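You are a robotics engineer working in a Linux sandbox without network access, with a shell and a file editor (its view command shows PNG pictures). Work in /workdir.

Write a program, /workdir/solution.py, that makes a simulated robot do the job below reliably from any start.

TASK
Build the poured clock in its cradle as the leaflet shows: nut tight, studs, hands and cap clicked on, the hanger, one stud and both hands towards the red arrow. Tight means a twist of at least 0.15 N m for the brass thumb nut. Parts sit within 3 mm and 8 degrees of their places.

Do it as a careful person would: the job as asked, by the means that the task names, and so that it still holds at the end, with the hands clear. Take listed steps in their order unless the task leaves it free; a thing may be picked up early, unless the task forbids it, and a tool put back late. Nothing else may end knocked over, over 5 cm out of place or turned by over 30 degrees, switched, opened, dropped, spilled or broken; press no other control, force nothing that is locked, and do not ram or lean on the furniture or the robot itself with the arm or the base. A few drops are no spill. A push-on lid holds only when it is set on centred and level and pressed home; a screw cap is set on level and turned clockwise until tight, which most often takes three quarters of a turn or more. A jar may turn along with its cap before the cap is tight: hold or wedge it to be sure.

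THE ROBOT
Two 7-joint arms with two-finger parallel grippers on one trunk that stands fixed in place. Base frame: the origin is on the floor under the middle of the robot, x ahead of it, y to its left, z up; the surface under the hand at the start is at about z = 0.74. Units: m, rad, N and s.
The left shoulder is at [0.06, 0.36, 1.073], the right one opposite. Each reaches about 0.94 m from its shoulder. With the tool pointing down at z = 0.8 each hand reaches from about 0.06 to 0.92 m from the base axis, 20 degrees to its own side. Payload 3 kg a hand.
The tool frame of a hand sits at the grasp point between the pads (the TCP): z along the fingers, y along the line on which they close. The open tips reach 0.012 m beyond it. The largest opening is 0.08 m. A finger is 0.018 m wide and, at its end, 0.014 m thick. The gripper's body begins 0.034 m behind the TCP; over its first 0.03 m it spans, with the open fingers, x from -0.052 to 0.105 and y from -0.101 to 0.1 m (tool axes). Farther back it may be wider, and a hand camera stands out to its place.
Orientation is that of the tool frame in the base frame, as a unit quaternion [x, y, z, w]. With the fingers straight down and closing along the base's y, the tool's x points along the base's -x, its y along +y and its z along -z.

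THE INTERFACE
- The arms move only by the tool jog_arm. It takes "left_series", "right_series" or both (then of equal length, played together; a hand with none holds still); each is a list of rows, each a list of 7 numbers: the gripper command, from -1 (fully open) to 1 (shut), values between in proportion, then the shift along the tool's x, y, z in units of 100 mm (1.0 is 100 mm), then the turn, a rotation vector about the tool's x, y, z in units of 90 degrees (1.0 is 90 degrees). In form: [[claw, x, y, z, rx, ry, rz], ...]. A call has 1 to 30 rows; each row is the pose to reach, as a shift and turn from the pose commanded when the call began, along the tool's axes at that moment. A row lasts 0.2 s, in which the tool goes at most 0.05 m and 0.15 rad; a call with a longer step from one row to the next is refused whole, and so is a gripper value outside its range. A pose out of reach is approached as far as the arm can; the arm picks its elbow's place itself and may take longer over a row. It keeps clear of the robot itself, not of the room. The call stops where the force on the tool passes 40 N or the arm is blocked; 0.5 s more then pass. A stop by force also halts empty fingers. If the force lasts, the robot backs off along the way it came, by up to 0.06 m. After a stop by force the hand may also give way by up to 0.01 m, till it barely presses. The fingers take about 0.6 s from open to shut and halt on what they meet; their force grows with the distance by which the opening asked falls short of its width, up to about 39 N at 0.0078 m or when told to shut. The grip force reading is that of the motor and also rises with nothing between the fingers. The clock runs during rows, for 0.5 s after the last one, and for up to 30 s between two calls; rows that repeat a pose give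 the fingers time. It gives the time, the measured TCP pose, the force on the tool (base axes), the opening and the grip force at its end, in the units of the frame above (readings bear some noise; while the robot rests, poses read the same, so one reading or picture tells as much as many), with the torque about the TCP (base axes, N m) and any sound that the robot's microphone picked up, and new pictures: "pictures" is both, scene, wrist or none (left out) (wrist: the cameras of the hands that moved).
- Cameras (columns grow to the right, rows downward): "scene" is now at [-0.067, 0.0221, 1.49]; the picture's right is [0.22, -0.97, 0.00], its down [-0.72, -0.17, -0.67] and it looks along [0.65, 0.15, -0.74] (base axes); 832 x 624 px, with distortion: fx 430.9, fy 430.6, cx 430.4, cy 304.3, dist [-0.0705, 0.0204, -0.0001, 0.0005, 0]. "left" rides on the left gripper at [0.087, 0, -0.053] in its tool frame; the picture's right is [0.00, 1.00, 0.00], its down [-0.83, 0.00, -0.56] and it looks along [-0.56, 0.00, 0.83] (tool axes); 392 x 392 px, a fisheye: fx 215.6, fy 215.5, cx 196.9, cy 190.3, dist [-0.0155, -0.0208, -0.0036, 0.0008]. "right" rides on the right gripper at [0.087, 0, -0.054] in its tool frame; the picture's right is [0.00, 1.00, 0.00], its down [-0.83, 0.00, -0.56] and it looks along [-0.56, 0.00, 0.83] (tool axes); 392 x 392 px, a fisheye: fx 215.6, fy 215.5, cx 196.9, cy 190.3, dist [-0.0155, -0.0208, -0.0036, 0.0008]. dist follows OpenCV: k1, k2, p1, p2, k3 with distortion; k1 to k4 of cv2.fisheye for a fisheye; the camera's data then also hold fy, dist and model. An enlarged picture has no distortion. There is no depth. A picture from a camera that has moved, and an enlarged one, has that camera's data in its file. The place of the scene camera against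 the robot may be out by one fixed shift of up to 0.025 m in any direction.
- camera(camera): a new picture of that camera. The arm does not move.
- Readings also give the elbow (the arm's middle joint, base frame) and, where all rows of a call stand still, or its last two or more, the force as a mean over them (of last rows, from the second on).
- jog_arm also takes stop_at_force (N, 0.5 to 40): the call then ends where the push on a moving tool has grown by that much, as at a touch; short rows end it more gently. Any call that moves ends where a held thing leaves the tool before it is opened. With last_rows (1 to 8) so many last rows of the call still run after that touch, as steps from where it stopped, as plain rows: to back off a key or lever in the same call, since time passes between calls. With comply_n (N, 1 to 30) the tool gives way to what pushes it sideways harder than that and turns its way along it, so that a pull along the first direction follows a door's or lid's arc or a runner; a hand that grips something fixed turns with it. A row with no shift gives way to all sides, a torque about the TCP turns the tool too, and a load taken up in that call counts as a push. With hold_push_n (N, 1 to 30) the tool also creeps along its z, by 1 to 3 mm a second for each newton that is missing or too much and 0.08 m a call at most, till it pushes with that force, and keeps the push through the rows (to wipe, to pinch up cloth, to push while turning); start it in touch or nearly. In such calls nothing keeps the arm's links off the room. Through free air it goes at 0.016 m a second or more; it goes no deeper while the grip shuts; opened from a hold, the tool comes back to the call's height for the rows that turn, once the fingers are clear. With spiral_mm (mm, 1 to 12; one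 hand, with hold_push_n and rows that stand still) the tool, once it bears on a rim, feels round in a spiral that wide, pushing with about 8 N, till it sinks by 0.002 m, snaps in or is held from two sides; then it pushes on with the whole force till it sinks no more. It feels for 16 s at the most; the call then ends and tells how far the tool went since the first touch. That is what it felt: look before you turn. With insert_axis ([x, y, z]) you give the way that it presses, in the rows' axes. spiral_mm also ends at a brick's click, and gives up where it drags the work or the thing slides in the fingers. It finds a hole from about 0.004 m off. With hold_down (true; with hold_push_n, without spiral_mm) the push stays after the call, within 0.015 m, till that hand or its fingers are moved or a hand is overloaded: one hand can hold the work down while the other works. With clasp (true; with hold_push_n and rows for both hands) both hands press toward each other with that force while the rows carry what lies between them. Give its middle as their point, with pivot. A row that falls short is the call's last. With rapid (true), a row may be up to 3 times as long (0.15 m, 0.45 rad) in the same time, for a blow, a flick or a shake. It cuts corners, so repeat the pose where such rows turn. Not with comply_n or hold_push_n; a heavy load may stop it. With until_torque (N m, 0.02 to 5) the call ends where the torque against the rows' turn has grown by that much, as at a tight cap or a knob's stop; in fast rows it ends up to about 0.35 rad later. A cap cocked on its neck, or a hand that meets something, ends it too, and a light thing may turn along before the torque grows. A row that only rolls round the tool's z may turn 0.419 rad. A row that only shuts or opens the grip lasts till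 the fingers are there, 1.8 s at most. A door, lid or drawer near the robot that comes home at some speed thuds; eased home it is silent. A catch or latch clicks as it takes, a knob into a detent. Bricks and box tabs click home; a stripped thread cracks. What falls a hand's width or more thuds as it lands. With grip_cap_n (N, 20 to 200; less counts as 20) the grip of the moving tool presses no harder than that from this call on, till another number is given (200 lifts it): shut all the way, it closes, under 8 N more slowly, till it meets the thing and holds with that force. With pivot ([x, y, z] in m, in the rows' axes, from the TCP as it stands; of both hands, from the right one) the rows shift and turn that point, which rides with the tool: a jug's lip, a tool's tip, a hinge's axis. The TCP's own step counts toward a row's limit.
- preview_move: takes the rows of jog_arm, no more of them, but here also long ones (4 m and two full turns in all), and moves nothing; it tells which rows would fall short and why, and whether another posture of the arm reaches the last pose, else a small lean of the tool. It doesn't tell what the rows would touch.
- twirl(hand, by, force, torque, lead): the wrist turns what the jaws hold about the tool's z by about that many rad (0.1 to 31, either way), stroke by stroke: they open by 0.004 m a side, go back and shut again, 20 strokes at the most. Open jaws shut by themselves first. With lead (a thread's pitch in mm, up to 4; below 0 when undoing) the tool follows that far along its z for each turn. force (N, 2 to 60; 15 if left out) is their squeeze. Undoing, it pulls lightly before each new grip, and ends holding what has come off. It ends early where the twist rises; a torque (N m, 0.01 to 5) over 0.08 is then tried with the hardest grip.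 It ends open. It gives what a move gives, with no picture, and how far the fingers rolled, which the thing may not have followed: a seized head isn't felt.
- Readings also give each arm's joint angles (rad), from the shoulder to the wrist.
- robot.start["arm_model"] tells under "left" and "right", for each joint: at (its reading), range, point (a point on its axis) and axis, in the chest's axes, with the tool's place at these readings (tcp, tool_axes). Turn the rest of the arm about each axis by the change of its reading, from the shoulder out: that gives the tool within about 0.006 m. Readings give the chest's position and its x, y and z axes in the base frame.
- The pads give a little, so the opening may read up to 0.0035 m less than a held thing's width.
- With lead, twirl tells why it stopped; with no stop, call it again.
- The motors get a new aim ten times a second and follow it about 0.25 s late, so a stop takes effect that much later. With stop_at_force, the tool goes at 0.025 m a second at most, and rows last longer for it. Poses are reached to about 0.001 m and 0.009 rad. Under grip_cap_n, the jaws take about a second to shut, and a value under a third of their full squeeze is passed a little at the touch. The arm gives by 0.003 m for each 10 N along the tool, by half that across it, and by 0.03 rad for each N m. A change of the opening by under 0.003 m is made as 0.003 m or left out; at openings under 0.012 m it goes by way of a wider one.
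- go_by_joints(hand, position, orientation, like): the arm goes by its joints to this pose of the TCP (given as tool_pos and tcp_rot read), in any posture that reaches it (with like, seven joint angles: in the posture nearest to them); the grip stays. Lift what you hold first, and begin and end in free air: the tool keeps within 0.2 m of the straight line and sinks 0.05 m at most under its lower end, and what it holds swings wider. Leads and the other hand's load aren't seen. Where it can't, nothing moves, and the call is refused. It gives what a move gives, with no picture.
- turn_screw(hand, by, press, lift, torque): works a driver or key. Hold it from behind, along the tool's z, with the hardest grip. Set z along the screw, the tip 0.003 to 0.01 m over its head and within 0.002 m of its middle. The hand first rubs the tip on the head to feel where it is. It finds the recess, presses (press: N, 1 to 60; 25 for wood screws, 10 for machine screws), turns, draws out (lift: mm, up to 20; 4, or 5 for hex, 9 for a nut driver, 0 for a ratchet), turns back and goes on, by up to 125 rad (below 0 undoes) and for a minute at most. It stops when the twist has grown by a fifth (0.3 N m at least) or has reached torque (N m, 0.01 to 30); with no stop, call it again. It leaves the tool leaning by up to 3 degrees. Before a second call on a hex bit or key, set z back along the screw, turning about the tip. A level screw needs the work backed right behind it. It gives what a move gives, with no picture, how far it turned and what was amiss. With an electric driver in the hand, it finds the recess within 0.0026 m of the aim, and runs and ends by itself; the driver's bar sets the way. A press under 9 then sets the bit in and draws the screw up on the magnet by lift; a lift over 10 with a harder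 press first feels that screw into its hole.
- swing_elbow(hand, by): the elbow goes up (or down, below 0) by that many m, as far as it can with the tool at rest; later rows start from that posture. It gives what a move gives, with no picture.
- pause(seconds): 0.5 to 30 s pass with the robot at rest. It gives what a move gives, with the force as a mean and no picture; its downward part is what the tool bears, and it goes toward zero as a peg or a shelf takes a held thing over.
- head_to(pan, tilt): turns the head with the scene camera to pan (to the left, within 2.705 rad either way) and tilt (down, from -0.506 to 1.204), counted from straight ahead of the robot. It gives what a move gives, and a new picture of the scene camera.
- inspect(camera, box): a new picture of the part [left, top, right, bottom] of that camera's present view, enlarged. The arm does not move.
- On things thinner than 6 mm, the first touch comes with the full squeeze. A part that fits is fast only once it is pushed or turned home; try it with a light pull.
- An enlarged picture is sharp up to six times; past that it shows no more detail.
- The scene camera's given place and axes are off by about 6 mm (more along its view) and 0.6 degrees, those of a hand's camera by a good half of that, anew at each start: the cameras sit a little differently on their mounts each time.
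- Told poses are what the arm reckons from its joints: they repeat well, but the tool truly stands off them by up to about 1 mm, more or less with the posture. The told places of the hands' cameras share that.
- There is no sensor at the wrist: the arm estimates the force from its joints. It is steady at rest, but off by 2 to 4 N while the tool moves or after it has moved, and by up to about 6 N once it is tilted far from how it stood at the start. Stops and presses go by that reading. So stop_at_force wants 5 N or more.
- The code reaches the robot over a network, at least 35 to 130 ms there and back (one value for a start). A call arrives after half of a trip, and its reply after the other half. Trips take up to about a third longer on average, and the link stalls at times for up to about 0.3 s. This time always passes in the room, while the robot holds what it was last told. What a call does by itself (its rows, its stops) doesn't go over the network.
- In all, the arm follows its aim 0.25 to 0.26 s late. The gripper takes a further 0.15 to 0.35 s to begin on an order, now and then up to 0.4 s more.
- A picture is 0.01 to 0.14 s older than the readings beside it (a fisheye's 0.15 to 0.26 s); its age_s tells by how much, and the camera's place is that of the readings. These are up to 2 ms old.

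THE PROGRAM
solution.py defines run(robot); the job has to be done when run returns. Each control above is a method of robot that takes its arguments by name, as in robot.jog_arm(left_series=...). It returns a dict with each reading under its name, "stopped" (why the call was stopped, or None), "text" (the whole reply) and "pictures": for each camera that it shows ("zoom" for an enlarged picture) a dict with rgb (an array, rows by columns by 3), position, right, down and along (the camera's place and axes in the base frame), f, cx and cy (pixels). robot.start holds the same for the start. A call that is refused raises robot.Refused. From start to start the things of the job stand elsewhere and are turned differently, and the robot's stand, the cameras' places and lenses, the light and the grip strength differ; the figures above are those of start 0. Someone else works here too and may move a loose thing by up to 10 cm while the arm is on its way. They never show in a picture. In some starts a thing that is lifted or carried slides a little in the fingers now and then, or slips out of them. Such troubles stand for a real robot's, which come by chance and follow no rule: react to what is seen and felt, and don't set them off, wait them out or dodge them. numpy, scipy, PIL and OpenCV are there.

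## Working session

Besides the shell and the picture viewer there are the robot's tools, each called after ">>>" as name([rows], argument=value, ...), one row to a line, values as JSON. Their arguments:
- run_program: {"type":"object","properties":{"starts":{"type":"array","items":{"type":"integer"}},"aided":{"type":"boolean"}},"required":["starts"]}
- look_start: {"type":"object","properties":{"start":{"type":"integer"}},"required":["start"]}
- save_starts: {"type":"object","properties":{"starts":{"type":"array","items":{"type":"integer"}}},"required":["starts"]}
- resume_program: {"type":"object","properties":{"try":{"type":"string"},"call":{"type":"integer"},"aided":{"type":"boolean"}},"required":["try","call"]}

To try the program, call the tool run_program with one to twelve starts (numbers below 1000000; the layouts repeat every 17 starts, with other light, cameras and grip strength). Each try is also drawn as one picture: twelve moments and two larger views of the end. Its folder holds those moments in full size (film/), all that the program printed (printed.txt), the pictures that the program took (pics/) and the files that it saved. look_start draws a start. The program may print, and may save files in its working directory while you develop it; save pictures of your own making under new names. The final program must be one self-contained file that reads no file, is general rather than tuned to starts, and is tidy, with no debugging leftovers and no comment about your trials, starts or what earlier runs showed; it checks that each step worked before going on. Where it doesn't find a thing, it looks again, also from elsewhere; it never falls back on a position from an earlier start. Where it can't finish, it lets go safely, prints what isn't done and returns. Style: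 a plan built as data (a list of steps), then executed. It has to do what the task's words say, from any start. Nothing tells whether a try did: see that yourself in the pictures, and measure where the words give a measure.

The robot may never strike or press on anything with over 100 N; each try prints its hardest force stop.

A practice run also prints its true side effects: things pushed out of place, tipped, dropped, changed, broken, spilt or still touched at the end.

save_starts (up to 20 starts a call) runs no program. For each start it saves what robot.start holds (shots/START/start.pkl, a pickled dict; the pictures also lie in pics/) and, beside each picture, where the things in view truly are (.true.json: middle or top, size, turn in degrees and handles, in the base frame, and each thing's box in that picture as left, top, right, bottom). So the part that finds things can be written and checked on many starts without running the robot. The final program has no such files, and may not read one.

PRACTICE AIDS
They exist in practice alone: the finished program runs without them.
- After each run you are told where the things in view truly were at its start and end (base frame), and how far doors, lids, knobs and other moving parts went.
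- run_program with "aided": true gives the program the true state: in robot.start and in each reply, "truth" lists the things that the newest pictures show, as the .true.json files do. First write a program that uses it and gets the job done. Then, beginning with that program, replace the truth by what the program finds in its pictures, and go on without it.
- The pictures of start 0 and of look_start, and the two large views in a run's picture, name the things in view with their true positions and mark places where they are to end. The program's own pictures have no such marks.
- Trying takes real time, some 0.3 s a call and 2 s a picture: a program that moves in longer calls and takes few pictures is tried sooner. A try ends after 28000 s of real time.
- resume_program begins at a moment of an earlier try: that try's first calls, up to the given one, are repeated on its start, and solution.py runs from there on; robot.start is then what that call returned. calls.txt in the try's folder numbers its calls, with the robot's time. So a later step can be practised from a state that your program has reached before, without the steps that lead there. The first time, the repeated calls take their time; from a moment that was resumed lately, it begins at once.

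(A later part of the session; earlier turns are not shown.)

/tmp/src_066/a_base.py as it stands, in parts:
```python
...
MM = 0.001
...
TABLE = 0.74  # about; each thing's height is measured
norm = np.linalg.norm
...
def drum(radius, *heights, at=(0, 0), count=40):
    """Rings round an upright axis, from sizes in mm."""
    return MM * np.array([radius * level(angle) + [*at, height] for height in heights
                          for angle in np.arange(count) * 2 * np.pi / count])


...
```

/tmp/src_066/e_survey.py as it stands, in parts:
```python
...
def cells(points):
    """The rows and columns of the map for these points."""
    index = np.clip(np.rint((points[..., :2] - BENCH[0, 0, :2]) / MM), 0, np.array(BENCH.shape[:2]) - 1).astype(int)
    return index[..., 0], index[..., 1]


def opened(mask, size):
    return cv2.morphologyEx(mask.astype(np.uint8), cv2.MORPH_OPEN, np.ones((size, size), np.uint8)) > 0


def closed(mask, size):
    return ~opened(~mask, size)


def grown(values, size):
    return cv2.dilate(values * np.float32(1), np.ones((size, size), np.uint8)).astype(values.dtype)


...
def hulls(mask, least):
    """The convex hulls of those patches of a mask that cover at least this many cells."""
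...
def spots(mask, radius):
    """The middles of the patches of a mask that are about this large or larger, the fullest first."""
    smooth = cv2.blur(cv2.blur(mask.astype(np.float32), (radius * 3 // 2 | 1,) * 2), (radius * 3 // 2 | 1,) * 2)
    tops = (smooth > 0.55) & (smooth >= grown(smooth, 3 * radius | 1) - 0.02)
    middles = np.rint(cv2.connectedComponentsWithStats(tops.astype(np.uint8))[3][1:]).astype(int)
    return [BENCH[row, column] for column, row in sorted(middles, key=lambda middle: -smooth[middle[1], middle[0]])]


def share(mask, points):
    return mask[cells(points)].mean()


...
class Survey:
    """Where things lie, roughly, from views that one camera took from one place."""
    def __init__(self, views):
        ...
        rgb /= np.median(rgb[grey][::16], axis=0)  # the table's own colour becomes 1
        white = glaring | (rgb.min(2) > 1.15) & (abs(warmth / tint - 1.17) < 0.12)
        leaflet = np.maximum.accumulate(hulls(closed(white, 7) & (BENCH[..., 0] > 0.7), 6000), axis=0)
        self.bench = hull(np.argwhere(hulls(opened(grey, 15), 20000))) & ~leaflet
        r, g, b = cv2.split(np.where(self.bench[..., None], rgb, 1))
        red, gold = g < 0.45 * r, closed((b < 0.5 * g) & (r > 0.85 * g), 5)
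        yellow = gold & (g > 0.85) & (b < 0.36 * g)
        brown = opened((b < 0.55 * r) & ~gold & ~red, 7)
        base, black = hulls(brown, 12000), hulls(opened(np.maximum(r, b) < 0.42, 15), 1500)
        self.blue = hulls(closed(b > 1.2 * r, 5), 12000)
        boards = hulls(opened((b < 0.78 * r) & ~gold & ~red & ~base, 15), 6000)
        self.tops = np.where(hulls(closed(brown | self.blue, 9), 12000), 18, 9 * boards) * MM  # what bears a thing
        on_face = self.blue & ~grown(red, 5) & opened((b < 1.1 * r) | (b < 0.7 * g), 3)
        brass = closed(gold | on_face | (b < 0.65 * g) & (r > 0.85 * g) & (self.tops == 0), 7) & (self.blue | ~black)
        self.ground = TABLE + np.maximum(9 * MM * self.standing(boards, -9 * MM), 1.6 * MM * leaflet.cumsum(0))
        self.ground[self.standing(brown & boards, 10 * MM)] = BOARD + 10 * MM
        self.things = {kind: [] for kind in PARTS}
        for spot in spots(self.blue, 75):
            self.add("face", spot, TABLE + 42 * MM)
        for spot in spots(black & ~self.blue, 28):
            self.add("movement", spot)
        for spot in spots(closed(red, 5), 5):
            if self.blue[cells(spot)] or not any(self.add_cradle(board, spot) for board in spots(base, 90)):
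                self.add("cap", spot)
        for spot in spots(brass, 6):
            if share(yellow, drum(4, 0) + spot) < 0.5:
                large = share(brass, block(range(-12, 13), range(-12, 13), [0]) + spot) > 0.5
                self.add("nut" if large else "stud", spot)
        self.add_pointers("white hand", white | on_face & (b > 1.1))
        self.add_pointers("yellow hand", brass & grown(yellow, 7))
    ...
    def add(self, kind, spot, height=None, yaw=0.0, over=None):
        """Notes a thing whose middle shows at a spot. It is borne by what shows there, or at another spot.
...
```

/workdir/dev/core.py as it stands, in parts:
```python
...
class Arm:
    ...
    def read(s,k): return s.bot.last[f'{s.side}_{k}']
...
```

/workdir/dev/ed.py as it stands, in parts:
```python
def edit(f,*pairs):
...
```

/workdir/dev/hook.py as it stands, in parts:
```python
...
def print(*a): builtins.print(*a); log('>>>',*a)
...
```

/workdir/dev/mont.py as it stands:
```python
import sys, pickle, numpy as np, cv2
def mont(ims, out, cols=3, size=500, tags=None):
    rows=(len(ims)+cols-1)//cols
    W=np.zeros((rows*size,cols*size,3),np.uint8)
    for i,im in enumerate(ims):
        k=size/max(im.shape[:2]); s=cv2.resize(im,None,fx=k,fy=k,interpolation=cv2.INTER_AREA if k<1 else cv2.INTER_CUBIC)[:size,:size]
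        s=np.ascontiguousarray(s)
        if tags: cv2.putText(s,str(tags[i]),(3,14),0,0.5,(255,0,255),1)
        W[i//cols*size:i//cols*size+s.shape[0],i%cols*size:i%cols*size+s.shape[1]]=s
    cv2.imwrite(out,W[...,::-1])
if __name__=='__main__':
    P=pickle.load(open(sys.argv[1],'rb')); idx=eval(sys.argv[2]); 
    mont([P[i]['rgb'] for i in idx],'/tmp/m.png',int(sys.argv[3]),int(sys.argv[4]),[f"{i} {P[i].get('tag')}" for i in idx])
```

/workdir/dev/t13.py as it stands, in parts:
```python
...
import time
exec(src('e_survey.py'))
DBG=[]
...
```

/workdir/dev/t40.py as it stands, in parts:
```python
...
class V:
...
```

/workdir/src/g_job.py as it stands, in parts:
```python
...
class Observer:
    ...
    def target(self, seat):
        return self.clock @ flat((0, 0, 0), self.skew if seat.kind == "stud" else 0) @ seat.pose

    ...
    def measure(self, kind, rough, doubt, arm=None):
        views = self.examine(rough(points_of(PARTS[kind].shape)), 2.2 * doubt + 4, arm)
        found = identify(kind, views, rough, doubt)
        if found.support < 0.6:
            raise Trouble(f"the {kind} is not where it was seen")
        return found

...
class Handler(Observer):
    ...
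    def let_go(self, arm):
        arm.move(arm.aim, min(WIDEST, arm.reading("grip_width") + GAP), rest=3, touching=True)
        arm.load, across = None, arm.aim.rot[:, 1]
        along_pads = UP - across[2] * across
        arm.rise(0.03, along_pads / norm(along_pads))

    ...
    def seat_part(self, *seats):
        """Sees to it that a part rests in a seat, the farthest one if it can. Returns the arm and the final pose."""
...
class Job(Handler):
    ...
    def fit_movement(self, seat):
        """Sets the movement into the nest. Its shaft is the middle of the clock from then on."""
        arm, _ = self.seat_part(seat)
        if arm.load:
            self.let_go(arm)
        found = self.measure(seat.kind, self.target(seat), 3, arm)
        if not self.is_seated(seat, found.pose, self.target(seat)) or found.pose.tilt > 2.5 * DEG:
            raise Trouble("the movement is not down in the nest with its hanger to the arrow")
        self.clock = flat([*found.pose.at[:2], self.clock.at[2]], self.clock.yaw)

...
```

```bash
cd /workdir; ls runs | tail -30; cat dev/x_mdrop.py; cat dev/hook.py; cat dev/lg dev/ob dev/pm; cat dev/t40.py
```

```text
066_start262
066_start263
066_start264
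066_start265
067_start300
067_start301
067_start302
067_start303
067_start304
067_start305
067_start306
067_start307
067_start308
067_start309
067_start310
067_start311
068_start301
068_start303
069_start266
069_start267
069_start268
069_start269
069_start270
069_start271
069_start272
069_start273
069_start274
069_start275
069_start276
069_start277
@patch(_Job,'carry_out')
def _(old,self,step):
    i=[s is step for s in PLAN].index(True); D['todrop']=NDROP*(i==1); D['job']=self
    D.setdefault('rng',np.random.default_rng(int(1e4*sum(D['start']['left_tool_pos']))+SEED))
    return old(self,step)
@patch(Arm,'follow')
def _(old,self,poses,openings=None,touching=False,**k):
    if self.load and D.get('todrop') and sys._getframe(2).f_code.co_name=='travel' and sys._getframe(3).f_code.co_name=='sight' and len(poses)>8:
        j=D['job']; face=j.head.survey.things['face'][0].at
        nearf=[n for n,p in enumerate(poses[:-4]) if norm((p.at-face)[:2])<0.115]
        nearc=[n for n,p in enumerate(poses[:-4]) if 0.02<norm((p.at-j.clock.at)[:2])<0.14]
        c=nearf if nearf and D['rng'].random()<0.8 else nearc or [2]
        D['todrop']-=1; n=int(D['rng'].choice(c)); kind=self.load
        self.load=None
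        old(self,poses[:n+1]+[poses[n]]*4,[self.opening]*(n+1)+[0.075]*4,True); self.take_measured(); D['dropped']=1; D['kind']=kind
        log(f"   DROP {kind} at {ts(self.pose)}")
        raise Trouble(f"the {kind} was dropped")
    return old(self,poses,openings,touching,**k)
SEED=3; NDROP=1


# ---- dev only
import pickle, builtins, time, traceback, os, io, sys, copy
np.set_printoptions(precision=4, suppress=True, linewidth=250)
_log=open('log.txt','w'); os.makedirs('obs',exist_ok=True)
D=dict(calls=0,obs=0,quiet=0,truth={},t0=time.time(),views=[])
def log(*a): builtins.print(*a,file=_log,flush=True)
def print(*a): builtins.print(*a); log('>>>',*a)
def ps(p): return f"{(p.at*1000).round(1)} yaw {p.yaw/DEG:.1f} tilt {p.tilt/DEG:.1f}"
def ts(p): return f"{(p.at*1000).round(1)} hd {wrap(bearing(p.rot[:,1])-np.pi/2)/DEG:.0f} ln {np.arcsin(p.rot[2,0])/DEG:.0f} rl {np.arcsin(p.rot[2,1])/DEG:.0f}"
def who():
    f=sys._getframe(2); out=[]
    while f:
        n=f.f_code.co_name
        if n not in ('follow','call','zoom','wrapped','run','carry_out','<module>','_','<lambda>','<listcomp>','<genexpr>','move') and f.f_code.co_filename==who.__code__.co_filename: out.append(n)
        f=f.f_back
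    return '<'.join(out[:2])
def patch(obj,name):
    def deco(fn):
        old=obj[name] if isinstance(obj,dict) else getattr(obj,name)
        def wrapped(*a,**k): return fn(old,*a,**k)
        if isinstance(obj,dict): obj[name]=wrapped
        else: setattr(obj,name,wrapped)
    return deco
@patch(Rig,'call')
def _(old,self,control,**k):
    D['calls']+=1; r=old(self,control,**k); D['last']=r
    for t in r.get('truth') or []: D['truth'].setdefault(D['calls'],[]).append(t)
    if control not in('inspect','camera'):
        side=k.get('hand') or ('left' if 'left_series' in k else 'right'); arm=self.arms[side=='right']
        extra=(r['stopped'] or '')[:60]+' '+str(r.get('heard') or '')+(f" rolled {r.get('fingers rolled')} M{r[side+'_moment']}" if control=='twirl' else '')
        log(f"{D['calls']} {r['time']:.0f}s {who().replace('_<','')} {side[0]} {ts(arm.pose)} F{arm.force.round(0)} w{arm.reading('grip_width')*1000:.1f} {extra}"+(f" J{np.round(arm.reading('joint angles'),1)} e{arm.reading('elbow')[2]:.2f}" if 'travel' in who() or control=='go_by_joints' else ''))
        for l in r['text'].split('\n'):
            if 'out of reach' in l or 'left the' in l or 'slid' in l or 'slip' in l: log('   !!',l)
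    return r
def overlay(view,shape,pose,tag):
    im=cv2.resize(np.nan_to_num(view.rgb,nan=90).clip(0,255).astype(np.uint8),None,fx=1.5,fy=1.5,interpolation=cv2.INTER_CUBIC)
    for p in view.project(view.outline(shape,pose,6).points):
        if abs(p).max()<3000: cv2.circle(im,tuple(((p+0.5)*1.5-0.5).round().astype(int).tolist()),1,(0,255,0),-1)
    cv2.putText(im,tag,(3,20),0,0.7,(255,0,255),2); cv2.imwrite(f"obs/{D['obs']:03d}.jpg",im[...,::-1]); D['obs']+=1
def near_truth(pose):
    if not D['truth']: return ''
    T=D['truth'][max(D['truth'])]
    if max(D['truth'])<D['calls']: return ''
    T=sorted((t for t in T if 'board' not in t['name'] and 'leaf' not in t['name']),key=lambda t:norm(np.array(t['centre'])-pose.at))[:2]
    return ' || '+' '.join(f"{t['name'].split()[-2 if 'hand' in t['name'] else -1]}{(np.array(t['centre'])*1000).round().astype(int).tolist()}y{wrap((t['yaw']+90)*DEG)/DEG:.0f}t{t['tilt']}" for t in T)
def record(views,shape,first,e):
    if SAVE: pickle.dump(([dict(rgb=np.nan_to_num(v.rgb,nan=0).round().clip(0,255).astype(np.uint8),cam=(v.camera.at,v.camera.rot),f=v.focal,m=v.middle) for v in views],shape,[(g.pose.at,g.pose.rot,g.cov) for g in first]),open(f"obs/{D['obs']:03d}.pkl",'wb'))
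@patch(globals(),'observe')
def _(old,view,shape,est,**k):
    e=old(view,shape,est,**k)
    if not D['quiet']:
        log(f"   obs{D['obs']} {who().replace('_<','')} s{e.support:.2f} {ps(e.pose)} d{((e.pose.at-est.pose.at)*1000).round(1)}{near_truth(e.pose) if e.pose.at[2]>.5 else ''}"); record([view],shape,[est],e); overlay(view,shape,e.pose,f"{D['obs']} {e.support:.2f}")
    return e
@patch(globals(),'likeliest')
def _(old,views,shape,guesses):
    D['quiet']+=1
    try: e=old(views,shape,guesses)
    finally: D['quiet']-=1
    log(f"   obs{D['obs']} {who().replace('_<','')} s{e.support:.2f} {ps(e.pose)} d{((e.pose.at-guesses[0].pose.at)*1000).round(1)}{near_truth(e.pose)}"); record(views,shape,guesses,e)
    for v in views: overlay(v,shape,e.pose,f"{D['obs']} {e.support:.2f}")
    return e
@patch(View,'is_dazzled')
def _(old,*a):
    r=old(*a)
    if r: log('   dazzled')
    return r
@patch(globals(),'plan_route')
def _(old,arms,terrain,part,start,goals,leans):
    t=time.time(); r=old(arms,terrain,part,start,goals,leans)
    log(f"   route {time.time()-t:.1f}s",'none' if not r else f"{r.arm.side} cost {r.cost:.2f} mid {(r.hold(part.middle)*1000).round(1)} pick {ts(r.pick)} place {ts(r.place)}"); return r
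@patch(Head,'refresh')
def _(old,self):
    old(self); S=self.survey
    log('   survey',' '.join(f"{k[:3]}:{','.join(str((p.at[:2]*1000).round().astype(int).tolist()) for p in v)}" for k,v in S.things.items() if v).replace(', ',' '))
    im=np.nan_to_num(np.fmax.reduce([v.sample(BENCH) for v in self.views])).clip(0,255).astype(np.uint8)
    cv2.imwrite(f"obs/survey{D['calls']:04d}.jpg",im[::-1,::-1,::-1],[cv2.IMWRITE_JPEG_QUALITY,97,cv2.IMWRITE_JPEG_SAMPLING_FACTOR,cv2.IMWRITE_JPEG_SAMPLING_FACTOR_111111 if hasattr(cv2,'IMWRITE_JPEG_SAMPLING_FACTOR_111111') else cv2.IMWRITE_JPEG_SAMPLING_FACTOR_444])
    T={str(t['centre']):t for c in (D['calls']-1,D['calls']) for t in D['truth'].get(c,[])}
    pickle.dump((S.eye,list(T.values())),open(f"obs/survey{D['calls']:04d}.pkl",'wb'))
    if D.pop('dropped',0): log('   TRUE',' '.join(f"{t['name'].split()[-2 if 'hand' in t['name'] else -1]}{(np.array(t['centre'])*1000).round().astype(int).tolist()}y{wrap((t['yaw']+90)*DEG)/DEG:.0f}t{t['tilt']}" for t in T.values() if D['kind'] in t['name']))
@patch(Job,'read_skew')
def _(old,self,*a):
    r=old(self,*a); log(f"   skew {self.skew/DEG:.1f} (clock yaw {self.clock.yaw/DEG:.1f})"); return r
SEATS=[None]+[st.seats[0] for st in PLAN[1:4]]+STUD_HOLES+[st.seats[0] for st in PLAN[8:]]
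def dump(o,f):
    def enc(o):
        if isinstance(o,Seat): return ('@seat',SEATS.index(o))
        if isinstance(o,Pose): return ('@pose',o.at,o.rot)
        if isinstance(o,list): return [enc(x) for x in o]
        if isinstance(o,dict) and all(isinstance(x,Pose) for x in o.values()): return {k:enc(x) for k,x in o.items()}
        return o
    j=o; pickle.dump(dict(start=D['start'],calls=D['calls'],job={k:enc(v) for k,v in vars(j).items() if k not in('rig','arms','head','terrain')},heights=cv2.imencode('.png',((j.terrain.heights-TABLE)*10000).astype(np.uint16))[1],
        arms=[{k:enc(v) for k,v in vars(a).items() if k in('aim','doubt','samples','lens','opening','load','hold')} for a in j.arms],
        head=j.head and {k:enc(v) for k,v in vars(j.head).items() if k in('lessons','optics','told','camera')}),open(f,'wb'))
def restore(robot,f):
    s=pickle.load(open(f,'rb'))
    def dec(o):
        if isinstance(o,tuple) and o and isinstance(o[0],str): return SEATS[o[1]] if o[0]=='@seat' else Pose(o[1],o[2])
        if isinstance(o,dict) and 'rgb' not in o and 'cradle' not in o: return {k:dec(x) for k,x in o.items()}
        return [dec(x) for x in o] if isinstance(o,list) else o
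    class Fake: start=s['start']
    j=Job(Fake); j.rig.robot=robot; D['start']=s['start']; D['calls']=s['calls']
    j.rig.readings=robot.start if 'left_tool_pos' in robot.start else j.rig.call('pause',seconds=0.5)
    vars(j).update({k:dec(v) for k,v in s['job'].items()}); j.terrain=Terrain(cv2.imdecode(s['heights'],-1)[-740:]/10000+TABLE)
    for a,v in zip(j.arms,s['arms']): vars(a).update({k:dec(x) for k,x in v.items()})
    for a in j.arms:
        if norm(a.aim.at-a.pose.at)>0.004: a.take_measured(); a.opening=a.reading('grip_width')
    if s['head']: j.head=Head.__new__(Head); vars(j.head).update({k:dec(v) for k,v in s['head'].items()},rig=j.rig)
    return j
_Job=Job
@patch(Job,'carry_out')
def _(old,self,step):
    i=[s is step for s in PLAN].index(True)
    if i<FIRST or i>LAST: return True
    dump(self,f'state{i}.pkl'); log(f"=== step {i} at call {D['calls']} real {time.time()-D['t0']:.0f}s: {step.text}"); return old(self,step)
_run=run
def run(robot):
    global Job
    D['robot']=robot; D['start']=dict(robot.start)
    if RESUME: j=restore(robot,f'/workdir/runs/{RESUME}/state{FIRST}.pkl'); Job=lambda r:j
    try: _run(robot)
    except Exception: print(traceback.format_exc()[-1500:])
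    log(f"=== end at call {D['calls']} real {time.time()-D['t0']:.0f}s")
#!/bin/bash
# lg RUN [FIRSTSTEP [LASTSTEP]] : compact log
d=$(ls -d /workdir/runs/*$1* | tail -1)
sed -n "/=== step ${2:-[0-9]*} /,/=== step $((${3:-98}+1)) /p" $d/log.txt | grep -v "s travel\|s rise\|s grip\|s let_go\|s park\|s press${X:+\|$X}" | sed 's/stopped in row [0-9]* ([a-z]* hand): the force on the tool changed.*/TOUCH/; s/  */ /g; s/\[ /[/g; s/-0\b/0/g; s/\. /,/g; s/\.\]/]/g; s/identify<measure/ident/; s/check_load/load/; s/ tilt / t/; s/ yaw / y/' | cut -c1-${W:-150}
#!/usr/bin/env python3
import sys,glob,cv2,os
sys.path.insert(0,'/workdir/dev')
from mont import mont
run=sorted(glob.glob('/workdir/runs/*'+sys.argv[1]))[-1]; idx=list(eval(sys.argv[2])); idx=[i for i in idx if os.path.exists(f'{run}/obs/{i:03d}.jpg')]
mont([cv2.imread(f'{run}/obs/{i:03d}.jpg')[...,::-1] for i in idx],'/tmp/m.png',int(sys.argv[3]) if len(sys.argv)>3 else 4,int(sys.argv[4]) if len(sys.argv)>4 else 400)
#!/usr/bin/env python3
# pm RUN cols size call1 call2 ...   montage of the zoom pics taken at these calls
import sys,cv2,numpy as np,glob
run,cols,size=sys.argv[1],int(sys.argv[2]),int(sys.argv[3]); ims=[]
calls=[int(l.split()[0]) for l in open(f'/workdir/runs/{run}/calls.txt') if 'inspect' in l]
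fs=sorted(glob.glob(f'/workdir/runs/{run}/pics/*_zoom.png'),key=lambda f:int(f.split('/')[-1].split('_')[0]))
print(len(calls),len(fs))
for n in sys.argv[4:]:
    f=fs[calls.index(int(n))]
    im=cv2.imread(f); k=size/max(im.shape[:2]); im=cv2.resize(im,None,fx=k,fy=k,interpolation=cv2.INTER_CUBIC)
    c=np.zeros((size,size,3),np.uint8); c[:im.shape[0],:im.shape[1]]=im[:size,:size]; cv2.putText(c,str(n),(3,18),0,0.6,(255,0,255),2); ims.append(c)
while len(ims)%cols: ims.append(ims[0]*0)
cv2.imwrite('/tmp/m.png',np.vstack([np.hstack(ims[i:i+cols]) for i in range(0,len(ims),cols)]))
from lib import *
class V:
    def __init__(s,f):
        s.im=cv2.imread(f)[::-1,::-1,::-1].astype(np.float32); s.im[s.im.sum(2)==0]=np.nan
        s.camera=Pose(pickle.load(open(f[:-3]+'pkl','rb'))[0])
    def sample(s,p): return s.im.copy()
if __name__=='__main__':
  ims=[]
  for n in (286,304):
    v=V(f'/workdir/runs/064_start244/obs/survey{n:04d}.jpg'); rgb=v.im; w=rgb[...,0]/rgb[...,2]
    tint=np.nanpercentile(w[::4,::4],25); print(tint,[ (np.median(w[50:150,a:b]).round(3),np.median(rgb[50:150,a:b],axis=(0,1))) for a,b in ((400,600),(600,630),(660,700),(700,900))],np.median(w[500:700,50:150]))
    S=Survey([v]); g=abs(w/tint-1)<0.05
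    ims.append(cv2.resize(np.dstack([g,S.bench,S.blue])[::-1,::-1].astype(np.uint8)*200,None,fx=0.5,fy=0.5))
  cv2.imwrite('/tmp/m.png',np.vstack(ims)[...,::-1])
```

```bash
cd /workdir; ls runs/067_start303 runs/068_start303; cat runs/067_start303/printed.txt; grep -n "inspect\|left the" runs/067_start303/calls.txt | head -40; cat runs/068_start303/printed.txt | head
```

```text
runs/067_start303:
calls.txt
film
film.png
pics
printed.txt
solution.py

runs/068_start303:
calls.txt
film
film.png
log.txt
obs
pics
printed.txt
solution.py
state0.pkl
state1.pkl
state10.pkl
state2.pkl
state3.pkl
state4.pkl
state5.pkl
state6.pkl
state7.pkl
state8.pkl
state9.pkl
movement into the nest, hanger to the arrow: the movement has slipped out of the fingers
movement into the nest, hanger to the arrow: the movement is not where it was seen
movement into the nest, hanger to the arrow: the movement is not where it was seen
movement into the nest, hanger to the arrow: the movement is not where it was seen
movement into the nest, hanger to the arrow: the movement is not where it was seen
movement into the nest, hanger to the arrow: the movement is not where it was seen
movement into the nest, hanger to the arrow: the movement is not where it was seen
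movement into the nest, hanger to the arrow: the movement is not where it was seen
movement into the nest, hanger to the arrow: the movement is not where it was seen
movement into the nest, hanger to the arrow: the movement is not where it was seen
Not done: movement into the nest, hanger to the arrow; face over the shaft; nut tight, a stud hole to the arrow; first stud clicked in; second stud clicked in; third stud clicked in; fourth stud clicked in; yellow hand clicked on, to the arrow; white hand clicked on, to the arrow; cap clicked on
3:3 7.6 s inspect
5:5 12.8 s inspect
7:7 14.0 s inspect
8:8 14.1 s inspect
11:11 23.1 s inspect
13:13 25.3 s inspect
16:16 34.8 s inspect
17:17 34.9 s inspect
18:18 35.5 s inspect
19:19 35.5 s inspect
21:21 42.4 s inspect
23:23 45.0 s inspect
26:26 49.1 s inspect
28:28 53.2 s inspect
40:40 74.7 s inspect
41:41 74.8 s inspect
44:44 84.4 s inspect
46:46 86.4 s inspect
49:49 97.8 s inspect
50:50 97.9 s inspect
52:52 104.8 s inspect
56:56 119.3 s inspect
59:59 130.0 s inspect
62:62 138.5 s inspect
64:64 143.7 s inspect
66:66 145.9 s inspect
70:70 157.2 s inspect
71:71 157.2 s inspect
74:74 166.2 s inspect
76:76 168.6 s inspect
79:79 179.8 s inspect
80:80 179.9 s inspect
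82:82 186.7 s inspect
85:85 199.6 s inspect
88:88 210.3 s inspect
91:91 218.9 s inspect
93:93 224.5 s inspect
95:95 226.9 s inspect
100:100 238.7 s inspect
101:101 238.8 s inspect
movement into the nest, hanger to the arrow: the movement has slipped out of the fingers
nut tight, a stud hole to the arrow: the nut has slipped out of the fingers
The clock is built.
```

```bash
cd /workdir; dev/lg 069_start277 1 | tail -60
```

```text
=== step 1 at call 17 real 35s: movement into the nest, hanger to the arrow
 survey cra:[747 -14] mov:[566 283] fac:[773 278] nut:[563 -254] stu:[660 -213],[777 -253],[783 -405],[792 -331] yel:[661 -243] whi:[663 -304] cap:[82
 obs4 fitted<identify s0.80 [563.5 281.5 747.9] y79.3 t11.5 d[-2.4 -1.9 7.9] || movement[568, 279, 772]y-11t12 face[774, 276, 782]y1t0
 route 0.3s left cost 1.67 mid [2,0,10.3] pick [559.8 281.1 764.5] hd -101 ln -7 rl 11 place [747.8 -14.7 788.6] hd 1 ln -10 rl 0
 obs6 spot<sight s0.91 [563.8 281.8 747.6] y-11.3 t11.9 d[0.3 0.3 0.4] || movement[568, 279, 772]y-11t12 face[774, 276, 782]y1t0
 obs7 spot<sight s0.76 [565.2 281.7 747.3] y-11.3 t11.8 d[1.4 0.1 0.2] || movement[568, 279, 772]y-11t12 face[774, 276, 782]y1t0
30 56s lower<close_on l [561.2 281.7 773.8] hd -101 ln -7 rl 11 F[1,2,2] w66.0 
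31 58s lower<close_on l [561,281.4 765.1] hd -101 ln -7 rl 11 F[1,3,2] w66.0 
 !! stopped in row 4 (left hand): the held thing left the tool; the commanded pose is now the measured one
>>> movement into the nest, hanger to the arrow: the movement has slipped out of the fingers
 survey cra:[746 -14] mov:[566 281] fac:[773 278] nut:[563 -253] stu:[660 -211],[791 -331],[783 -404],[776 -252] yel:[661 -242] whi:[662 -303] cap:[82
 obs8 fitted<identify s0.84 [568.1 280.5 750,] y-7.0 t12.8 d[2.2 0.5 1,] || movement[572, 279, 773]y-7t14 face[774, 276, 782]y1t0
 route 0.2s left cost 1.67 mid [0,0,8.9] pick [564.5 280.8 766.5] hd -97 ln -2 rl 12 place [746.9 -14.8 786.9] hd 1 ln -5 rl 0
 obs10 spot<sight s0.70 [570.6 281,748.9] y-7.1 t13.3 d[2.4 0.6 -1.1] || movement[572, 279, 773]y-7t14 face[774, 276, 782]y1t0
 obs11 spot<sight s0.74 [569.5 281,747.8] y-7.2 t13.7 d[-1.1 0,-1.1] || movement[572, 279, 773]y-7t14 face[774, 276, 782]y1t0
52 98s lower<close_on l [565.8 281.4 772.5] hd -97 ln -2 rl 12 F[0,0,1] w65.6 
53 100s lower<close_on l [565.8 281,764,] hd -97 ln -2 rl 12 F[0,1,2] w65.6 
 DROP movement at [739.4 11.2 839.9] hd -81 ln -5 rl 1
>>> movement into the nest, hanger to the arrow: the movement was dropped
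 survey cra:[747 -14] mov:[774 -1] fac:[773 277] nut:[564 -253] stu:[660 -211],[777 -252],[783 -404],[792 -330] yel:[662 -242] whi:[663 -303] cap:[821
 TRUE movement[758, -4, 799]y-9t11
 obs12 fitted<identify s0.91 [749.8 1.3 775.5] y171.5 t10.0 d[2.1 16,5.4] || cradle[747, 2, 763]y90t0 movement[758, -4, 799]y-9t11
 route 0.4s left cost 1.15 mid [2,0,9.6] pick [749.2 -1.2 792.5] hd -98 ln -5 rl 1 place [747.1 -14.8 787.9] hd 1 ln -15 rl 0
 obs14 spot<sight s0.88 [750,2.4 776.3] y-8.7 t10.3 d[0.3 1.1 0.8] || cradle[747, 2, 763]y90t0 movement[758, -4, 799]y-9t11
 obs15 spot<sight s0.61 [751,2.4 775.8] y-8.7 t10.3 d[0.9 0,0.5] || cradle[747, 2, 763]y90t0 movement[758, -4, 799]y-9t11
77 158s lower<close_on l [749.5 0.2 801.1] hd -99 ln -5 rl 0 F[1,4,2] w66.0 
78 160s lower<close_on l [750.8 0.2 794,] hd -99 ln -5 rl 0 F[2,3,2] w66.0 
 obs16 see_load<spot s0.60 [4.5 0.1 16.5] y90.0 t164.0 d[0.1 0.1 -1.3]
 obs17 see_load<spot s0.66 [3.9 0.1 16.2] y89.5 t164.2 d[0.7 0.1 -1.6]
 obs18 spot<sight s0.90 [747.6 -10.6 770.5] y90.7 t0.0 d[0,4.2 0.4] || cradle[747, 2, 763]y90t0 movement[756, -11, 821]y11t4
 obs19 see_load<spot s0.67 [4.5 0.2 16.2] y89.9 t164.8 d[0,0.1 0.3]
 obs20 spot<sight s0.71 [747.2 -11.1 770.4] y90.7 t0.0 d[0.4 0.5 0.1] || cradle[747, 2, 763]y90t0 movement[744, -6, 809]y91t4
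85 172s insert<seat_part l [747.3 -11.8 797.7] hd 0 ln -15 rl 0 F[1,1,0] w55.8 
86 174s lower<insert l [747,-11.9 794,] hd 0 ln -15 rl 0 F[0,2,1] w55.8 TOUCH
88 175s insert<seat_part l [746.3 -11.3 798.6] hd 1 ln -15 rl 0 F[0,1,0] w55.8 
89 178s lower<insert l [745.9 -11.3 789.1] hd 1 ln -15 rl 0 F[0,0,2] w55.8 TOUCH
 obs21 fitted<identify s0.74 [747.1 -10.2 771.5] y91.0 t0.5 d[0.6 4.5 1.4] || cradle[747, 2, 763]y90t0 movement[747, -3, 794]y91t0
 obs23 fitted<identify s0.74 [747,-10.2 771.5] y1.0 t0.6 d[0.6 8.1 0.7] || cradle[747, 2, 763]y90t0 movement[747, -3, 794]y91t0
>>> movement into the nest, hanger to the arrow: the movement is not down in the nest with its hanger to the arrow
>>> Not done: movement into the nest, hanger to the arrow; face over the shaft; nut tight, a stud hole to the arrow; first stud clicked in; second stu
=== end at call 100 real 188s
```

```bash
cd /workdir; ls runs/067_start303/film; dev/pm 067_start303 3 520 40 41 44 46 49 52; cat dev/lib.py
```

```text
00_0s.png
01_21s.png
02_54s.png
03_105s.png
04_135s.png
05_178s.png
06_231s.png
07_292s.png
08_370s.png
09_520s.png
10_658s.png
11_785s.png
119 119
import sys,glob,pickle,os
sys.path.insert(0,'/workdir/dev')
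exec(''.join(open(f).read() for f in sorted(glob.glob('/workdir/src/[a-z]_*.py'))))
np.set_printoptions(precision=2, suppress=True, linewidth=200)
from mont import mont
def rundir(s): return sorted(glob.glob('/workdir/runs/*'+s))[-1]
def load(run,i):
    vs,shape,gs=pickle.load(open(f'{rundir(run)}/obs/{i:03d}.pkl','rb')); views=[]
    for d in vs:
        v=View.__new__(View); v.camera=Pose(*d['cam']); v.focal=d['f']; v.middle=d['m']; v.maps={}
        v.rgb=d['rgb'].astype(np.float32); v.rgb[(d['rgb']==0).all(2)]=np.nan; views.append(v)
    return views,shape,[Estimate(Pose(a,r),c,0) for a,r,c in gs]
def ps(p): return f"{(p.at*1000).round(1)} yaw {p.yaw/DEG:.1f} tilt {p.tilt/DEG:.1f}"
def draw(view,shape,pose,tag='',margin=8,size=600,spacing=5):
    px=view.project(pose(points_of(shape))); m=margin*MM/view.pixel_size(pose.at)
    c=(px.min(0)+px.max(0))/2; h=np.ptp(px,axis=0).max()/2+m; k=size/(2*h)
    M=np.array([[k,0,size/2-k*c[0]],[0,k,size/2-k*c[1]]])
    im=cv2.warpAffine(np.nan_to_num(view.rgb,nan=90).clip(0,255).astype(np.uint8),M,(size,size),flags=cv2.INTER_CUBIC)
    for p in view.project(view.outline(shape,pose,spacing).points):
        q=M@[*p,1]
        if abs(q).max()<3000: cv2.circle(im,tuple(q.round().astype(int).tolist()),1,(0,255,0),-1)
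    cv2.putText(im,tag,(3,20),0,0.7,(255,0,255),2); return im
def tune(make,p0,cases,step=0.3,rounds=3):
    """cases: list of (views,guess). coordinate search on mean squared edge offsets"""
    def score(p):
        sh=make(*p); t=0
        for views,g in cases:
            e=g
            for v in views: e=observe(v,sh,e)
            for v in views:
                o=v.outline(sh,e.pose,2); off,cl,vis=v.edges(o,5); t+=(cl/(1+(off/1.0)**2)).sum()/(vis.sum()+5)
        return t/sum(len(c[0]) for c in cases)
    p=list(p0); best=score(p)
    for r in range(rounds):
        for i in range(len(p)):
            for sg in (1,-1):
                while True:
                    q=list(p); q[i]+=sg*step; s=score(q)
                    if s<=best: break
                    p,best=q,s
        step/=2
    return np.round(p,2),best
```

View /tmp/m.png

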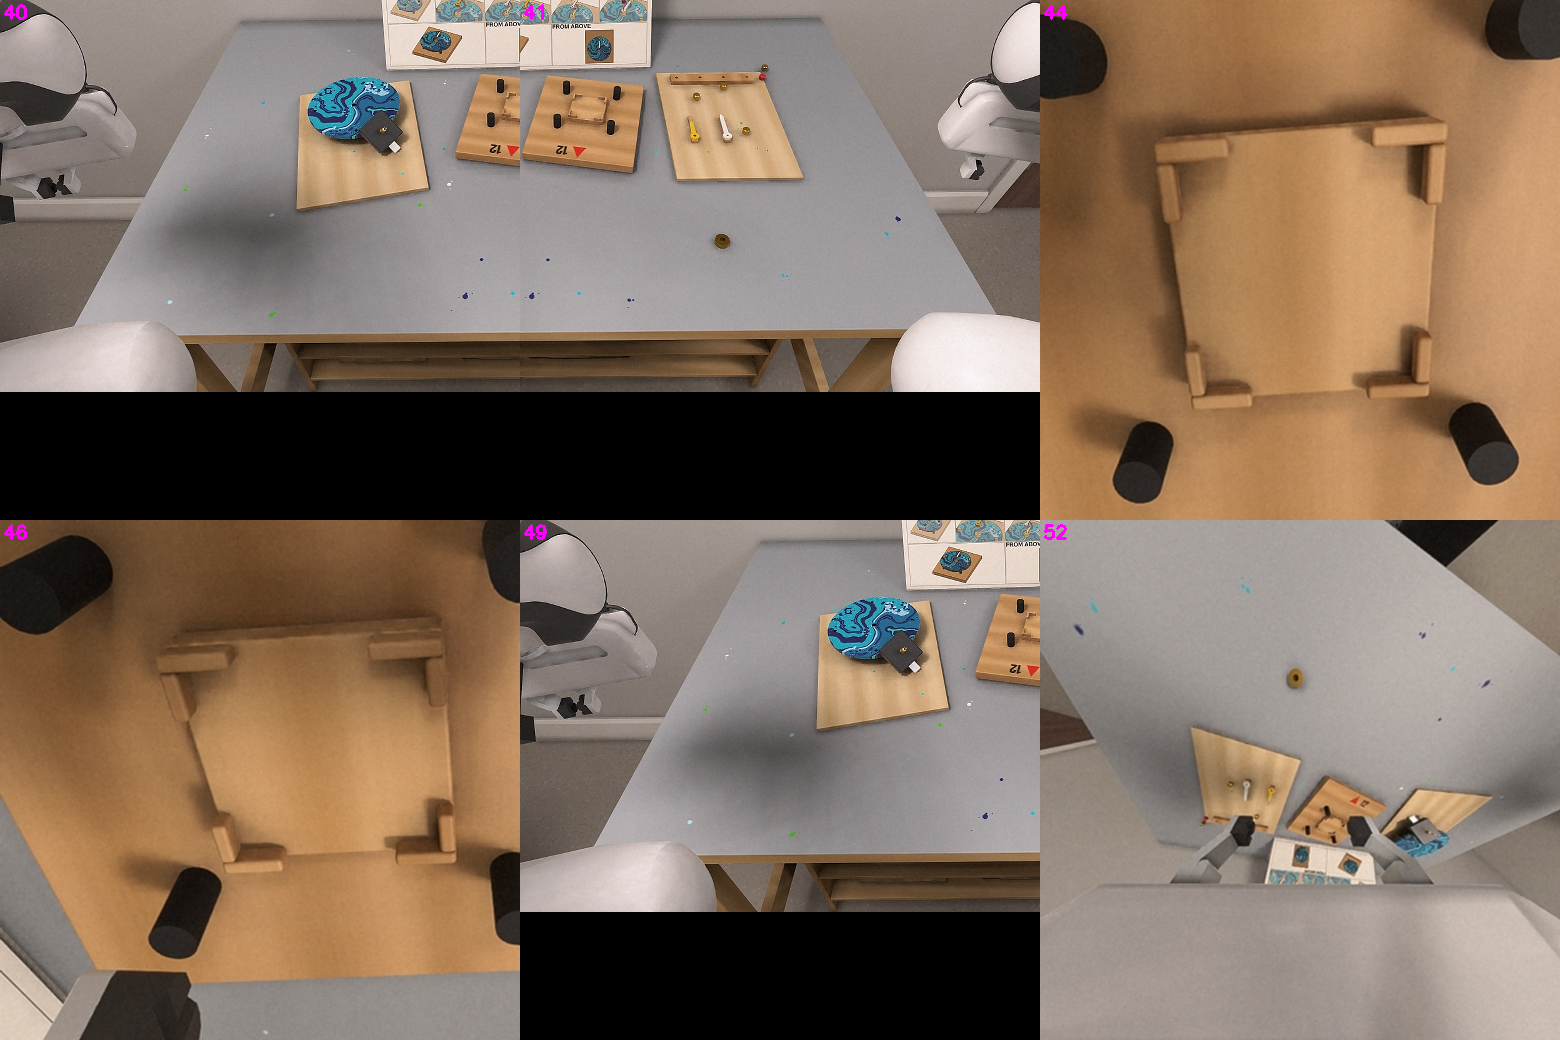

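```bash
cd /workdir/dev; cat > t45.py <<'E'
from t40 import *
from multiprocessing import Pool
def one(f):
    v=V(f); rgb=v.im.copy(); w=rgb[...,0]/rgb[...,2]; tint=np.nanpercentile(w[::4,::4],25); grey=abs(w/tint-1)<0.05
    try: S=Survey([v])
    except Exception as e: return None
    rgb/=np.median(rgb[grey][::16],axis=0); r,g,b=cv2.split(np.where(S.bench[...,None],rgb,1))
    dark=np.maximum(r,b)<0.42
    mv=opened(dark&~grown(S.blue,9),21); fc=dark&opened(S.blue,1)&~grown(~S.blue,15)
    q=lambda m,p: np.percentile((b/r)[m],p) if m.sum()>300 else np.nan
    n=[len([s for s in spots(hulls(opened(dark&(b<k*r),15),1500),28) if S.blue[cells(s)]]) for k in (1.2,1.3,1.45)]
    m=[len([s for s in spots(hulls(opened(dark&(b<k*r),15),1500),28) if not S.blue[cells(s)]]) for k in (1.2,1.3,1.45)]
    return f,q(mv,50),q(mv,95),q(fc,5),q(fc,50),n,m,len(S.things['movement'])
if __name__=='__main__':
    fs=[]
    for d in sorted(glob.glob('/workdir/runs/0[56]*'))[-130:]:
        s=sorted(glob.glob(d+'/obs/survey*.jpg')); fs+=s[:1]+s[2:3]
    R=[r for r in Pool(4).map(one,fs) if r]
    A=np.array([r[1:5] for r in R]); print(len(R)); print(np.nanpercentile(A,[0,5,50,95,100],axis=0))
    for r in R:
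        if any(r[5]) or any(x!=r[7] for x in r[6]): print(r[0][14:],np.round(r[1:5],2),r[5:])
E
time python3 t45.py 2>&1 | tail -40
```

```text
/workdir/dev/t45.py:4: RuntimeWarning: divide by zero encountered in divide
  v=V(f); rgb=v.im.copy(); w=rgb[...,0]/rgb[...,2]; tint=np.nanpercentile(w[::4,::4],25); grey=abs(w/tint-1)<0.05
<string>:802: RuntimeWarning: divide by zero encountered in divide
/workdir/dev/t45.py:4: RuntimeWarning: divide by zero encountered in divide
  v=V(f); rgb=v.im.copy(); w=rgb[...,0]/rgb[...,2]; tint=np.nanpercentile(w[::4,::4],25); grey=abs(w/tint-1)<0.05
/workdir/dev/t45.py:4: RuntimeWarning: divide by zero encountered in divide
  v=V(f); rgb=v.im.copy(); w=rgb[...,0]/rgb[...,2]; tint=np.nanpercentile(w[::4,::4],25); grey=abs(w/tint-1)<0.05
<string>:802: RuntimeWarning: divide by zero encountered in divide
<string>:802: RuntimeWarning: divide by zero encountered in divide
/workdir/dev/t45.py:4: RuntimeWarning: divide by zero encountered in divide
  v=V(f); rgb=v.im.copy(); w=rgb[...,0]/rgb[...,2]; tint=np.nanpercentile(w[::4,::4],25); grey=abs(w/tint-1)<0.05
<string>:802: RuntimeWarning: divide by zero encountered in divide
/workdir/dev/t45.py:4: RuntimeWarning: invalid value encountered in divide
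  v=V(f); rgb=v.im.copy(); w=rgb[...,0]/rgb[...,2]; tint=np.nanpercentile(w[::4,::4],25); grey=abs(w/tint-1)<0.05
<string>:802: RuntimeWarning: invalid value encountered in divide
/workdir/dev/t45.py:4: RuntimeWarning: invalid value encountered in divide
  v=V(f); rgb=v.im.copy(); w=rgb[...,0]/rgb[...,2]; tint=np.nanpercentile(w[::4,::4],25); grey=abs(w/tint-1)<0.05
<string>:802: RuntimeWarning: invalid value encountered in divide
/workdir/dev/t45.py:4: RuntimeWarning: invalid value encountered in divide
  v=V(f); rgb=v.im.copy(); w=rgb[...,0]/rgb[...,2]; tint=np.nanpercentile(w[::4,::4],25); grey=abs(w/tint-1)<0.05
<string>:802: RuntimeWarning: invalid value encountered in divide
/workdir/dev/t45.py:10: RuntimeWarning: divide by zero encountered in divide
  q=lambda m,p: np.percentile((b/r)[m],p) if m.sum()>300 else np.nan
/workdir/dev/t45.py:4: RuntimeWarning: invalid value encountered in divide
  v=V(f); rgb=v.im.copy(); w=rgb[...,0]/rgb[...,2]; tint=np.nanpercentile(w[::4,::4],25); grey=abs(w/tint-1)<0.05
<string>:802: RuntimeWarning: invalid value encountered in divide
/workdir/dev/t45.py:10: RuntimeWarning: divide by zero encountered in divide
  q=lambda m,p: np.percentile((b/r)[m],p) if m.sum()>300 else np.nan
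209
[[0.89 0.94 0.36 1.04]
 [0.91 0.95 0.37 1.05]
 [0.94 1.   0.4  1.23]
 [0.98 1.04 0.42 1.44]
 [0.99 1.08 0.43 1.44]]
065_start248/obs/survey0007.jpg [0.96 1.03  nan  nan] ([0, 0, 0], [2, 2, 2], 1)
065_start248/obs/survey0018.jpg [0.96 1.02  nan  nan] ([0, 0, 0], [2, 2, 2], 1)
real	1m2.821s
user	1m54.103s
sys	0m5.691s
```

```bash
cd /workdir/dev; sed -i 's/(1.2,1.3,1.45)/(1.3,99)/g' t45.py; python3 -W ignore t45.py 2>&1 | tail -12; cat ed.py
```

```text
209
[[0.89 0.94 0.36 1.04]
 [0.91 0.95 0.37 1.05]
 [0.94 1.   0.4  1.23]
 [0.98 1.04 0.42 1.44]
 [0.99 1.08 0.43 1.44]]
065_start248/obs/survey0007.jpg [0.96 1.03  nan  nan] ([0, 0], [2, 2], 1)
065_start248/obs/survey0018.jpg [0.96 1.02  nan  nan] ([0, 0], [2, 2], 1)
def edit(f,*pairs):
    f='/workdir/src/'+f if '/' not in f else f
    s=open(f).read()
    for p in pairs:
        assert s.count(p[0])==1,(s.count(p[0]),p[0])
        if len(p)==2: s=s.replace(*p)
        else:
            i=s.index(p[0]); j=s.index(p[1],i); s=s[:i]+p[2]+s[j:]
    open(f,'w').write(s)
```

```bash
cd /workdir/dev; cat > t46.py <<'E'
from t40 import *
f='/workdir/runs/065_start248/obs/survey0007.jpg'
v=V(f); rgb=v.im.copy(); w=rgb[...,0]/rgb[...,2]; tint=np.nanpercentile(w[::4,::4],25); grey=abs(w/tint-1)<0.05
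S=Survey([v]); rgb/=np.median(rgb[grey][::16],axis=0); r,g,b=cv2.split(np.where(S.bench[...,None],rgb,1))
bl=hulls(opened(np.maximum(r,b)<0.42,15),1500); print(spots(bl,28),[p.at for p in S.things['movement']])
cv2.imwrite('/tmp/m.png',np.vstack([cv2.resize(cv2.imread(f),None,fx=.6,fy=.6),cv2.resize(np.dstack([bl,S.bench,S.blue])[::-1,::-1].astype(np.uint8)*200,None,fx=.6,fy=.6)]))
E
python3 -W ignore t46.py
```

```text
[array([0.57, 0.42, 0.75]), array([0.75, 0.45, 0.75])] [array([0.57, 0.42, 0.74])]
```

View /tmp/m.png

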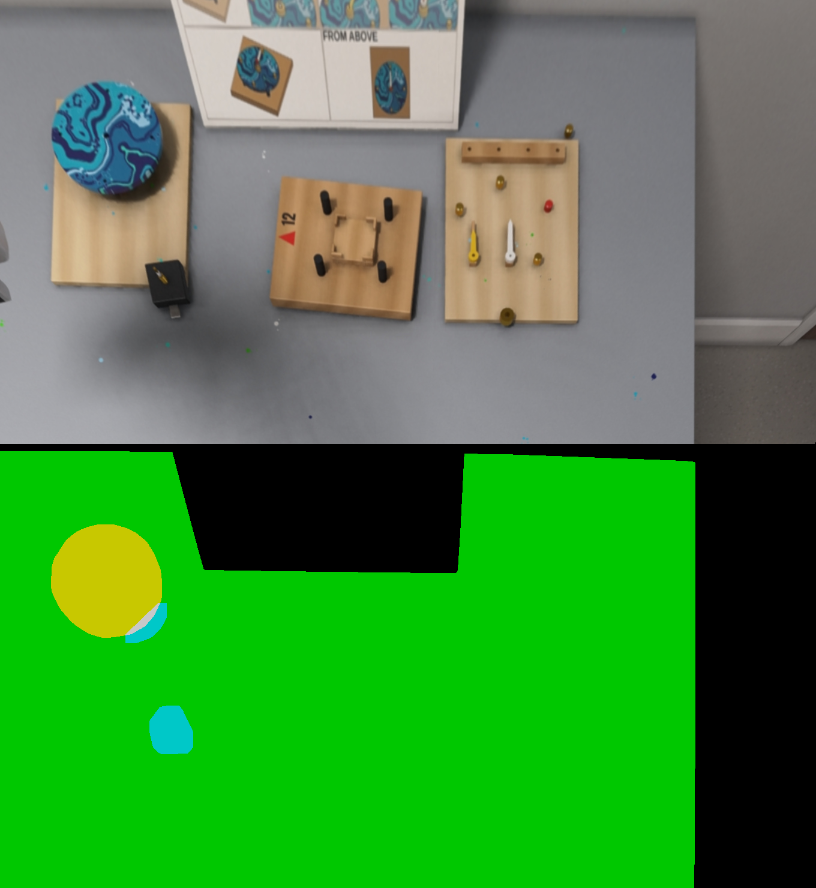

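```bash
cd /workdir/dev; python3 - <<'E'
from ed import edit
edit('e_survey.py',
("""        base, black = hulls(brown, 12000), hulls(opened(np.maximum(r, b) < 0.42, 15), 1500)
""","""        base, black = hulls(brown, 12000), hulls(opened((np.maximum(r, b) < 0.42) & (b > 0.7 * r), 15), 1500)
"""),
("""        brass = closed(gold | on_face | (b < 0.65 * g) & (r > 0.85 * g) & (self.tops == 0), 7) & (self.blue | ~black)
""","""        brass = closed(gold | on_face | (b < 0.65 * g) & (r > 0.85 * g) & (self.tops == 0), 7) & ~black
"""),
("""        for spot in spots(black & ~self.blue, 28):
            self.add("movement", spot)
""","""        for spot in spots(black, 28):
            self.add("movement", spot)
            if share(self.blue, drum(40, 0) + spot):  # it may lean on the face
                self.add("movement", spot, TABLE + 36 * MM)
"""))
edit('g_job.py',
("""        arm, _ = self.seat_part(seat)
        if arm.load:
            self.let_go(arm)
        found = self.measure(seat.kind, self.target(seat), 3, arm)
""","""        arm, target = self.seat_part(seat)
        self.clock += target.at - self.target(seat).at
        if arm.load:
            self.let_go(arm)
        found = self.measure(seat.kind, self.target(seat), 3, arm)
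"""))
E
cat > t45.py <<'E'
from t40 import *
from multiprocessing import Pool
import re
old={}
exec(''.join(open(f).read() for f in sorted(glob.glob('/tmp/src_066/[a-z]_*.py'))),old)
def one(f):
    v=V(f)
    try: S=Survey([v]); O=old['Survey']([v])
    except Exception as e: return None
    d=[]
    for k in S.things:
        a,b=S.things[k],O.things[k]
        if len(a)!=len(b) or any(norm(p.at-q.at)>0.003 for p,q in zip(a,b)): d.append((k,[(p.at*1000).round() for p in a],[(p.at*1000).round() for p in b]))
    return f,d
if __name__=='__main__':
    fs=[]
    for d in sorted(glob.glob('/workdir/runs/0[56]*'))[-130:]:
        s=sorted(glob.glob(d+'/obs/survey*.jpg')); fs+=s[:1]+s[2:3]+s[6:7]
    R=[r for r in Pool(4).map(one,fs) if r]
    print(len(R))
    for f,d in R:
        if d: print(f[14:],d)
E
python3 -W ignore t45.py | cut -c1-300 | tail -30; sed -n 25,42p ../runs/067_start303/calls.txt
```

```text
300
064_start237/obs/survey0007.jpg [('movement', [array([523., 382., 749.])], [array([520., 381., 749.])])]
064_start237/obs/survey0018.jpg [('movement', [array([535., 372., 749.])], [array([532., 370., 749.])])]
065_start244/obs/survey0020.jpg [('movement', [array([540., 278., 749.])], [array([537., 279., 749.])])]
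065_start254/obs/survey0007.jpg [('movement', [array([571., 373., 749.])], [array([567., 372., 749.])])]
065_start254/obs/survey0018.jpg [('movement', [array([536., 365., 749.])], [array([532., 363., 749.])])]
066_start259/obs/survey0009.jpg [('movement', [array([506., 276., 749.])], [array([504., 273., 749.])])]
068_start303/obs/survey0008.jpg [('movement', [array([589., 277., 749.])], [array([586., 275., 749.])])]
069_start271/obs/survey0007.jpg [('movement', [array([525., 389., 749.])], [array([522., 387., 749.])])]
25 49.0 s jog_arm
26 49.1 s inspect
27 53.1 s jog_arm
28 53.2 s inspect
29 54.4 s jog_arm
30 55.3 s jog_arm
31 57.3 s jog_arm
32 59.0 s jog_arm
33 60.3 s jog_arm
34 62.7 s jog_arm
35 64.4 s jog_arm
36 65.8 s jog_arm
37 72.4 s jog_arm
38 73.1 s jog_arm
39 74.6 s go_by_joints
40 74.7 s inspect
41 74.8 s inspect
42 81.9 s jog_arm
```

```bash
cd /workdir; dev/mk 2 6 068_start303 1
```

```text
=== step 1 at call 17 real 25s: movement into the nest, hanger to the arrow
```

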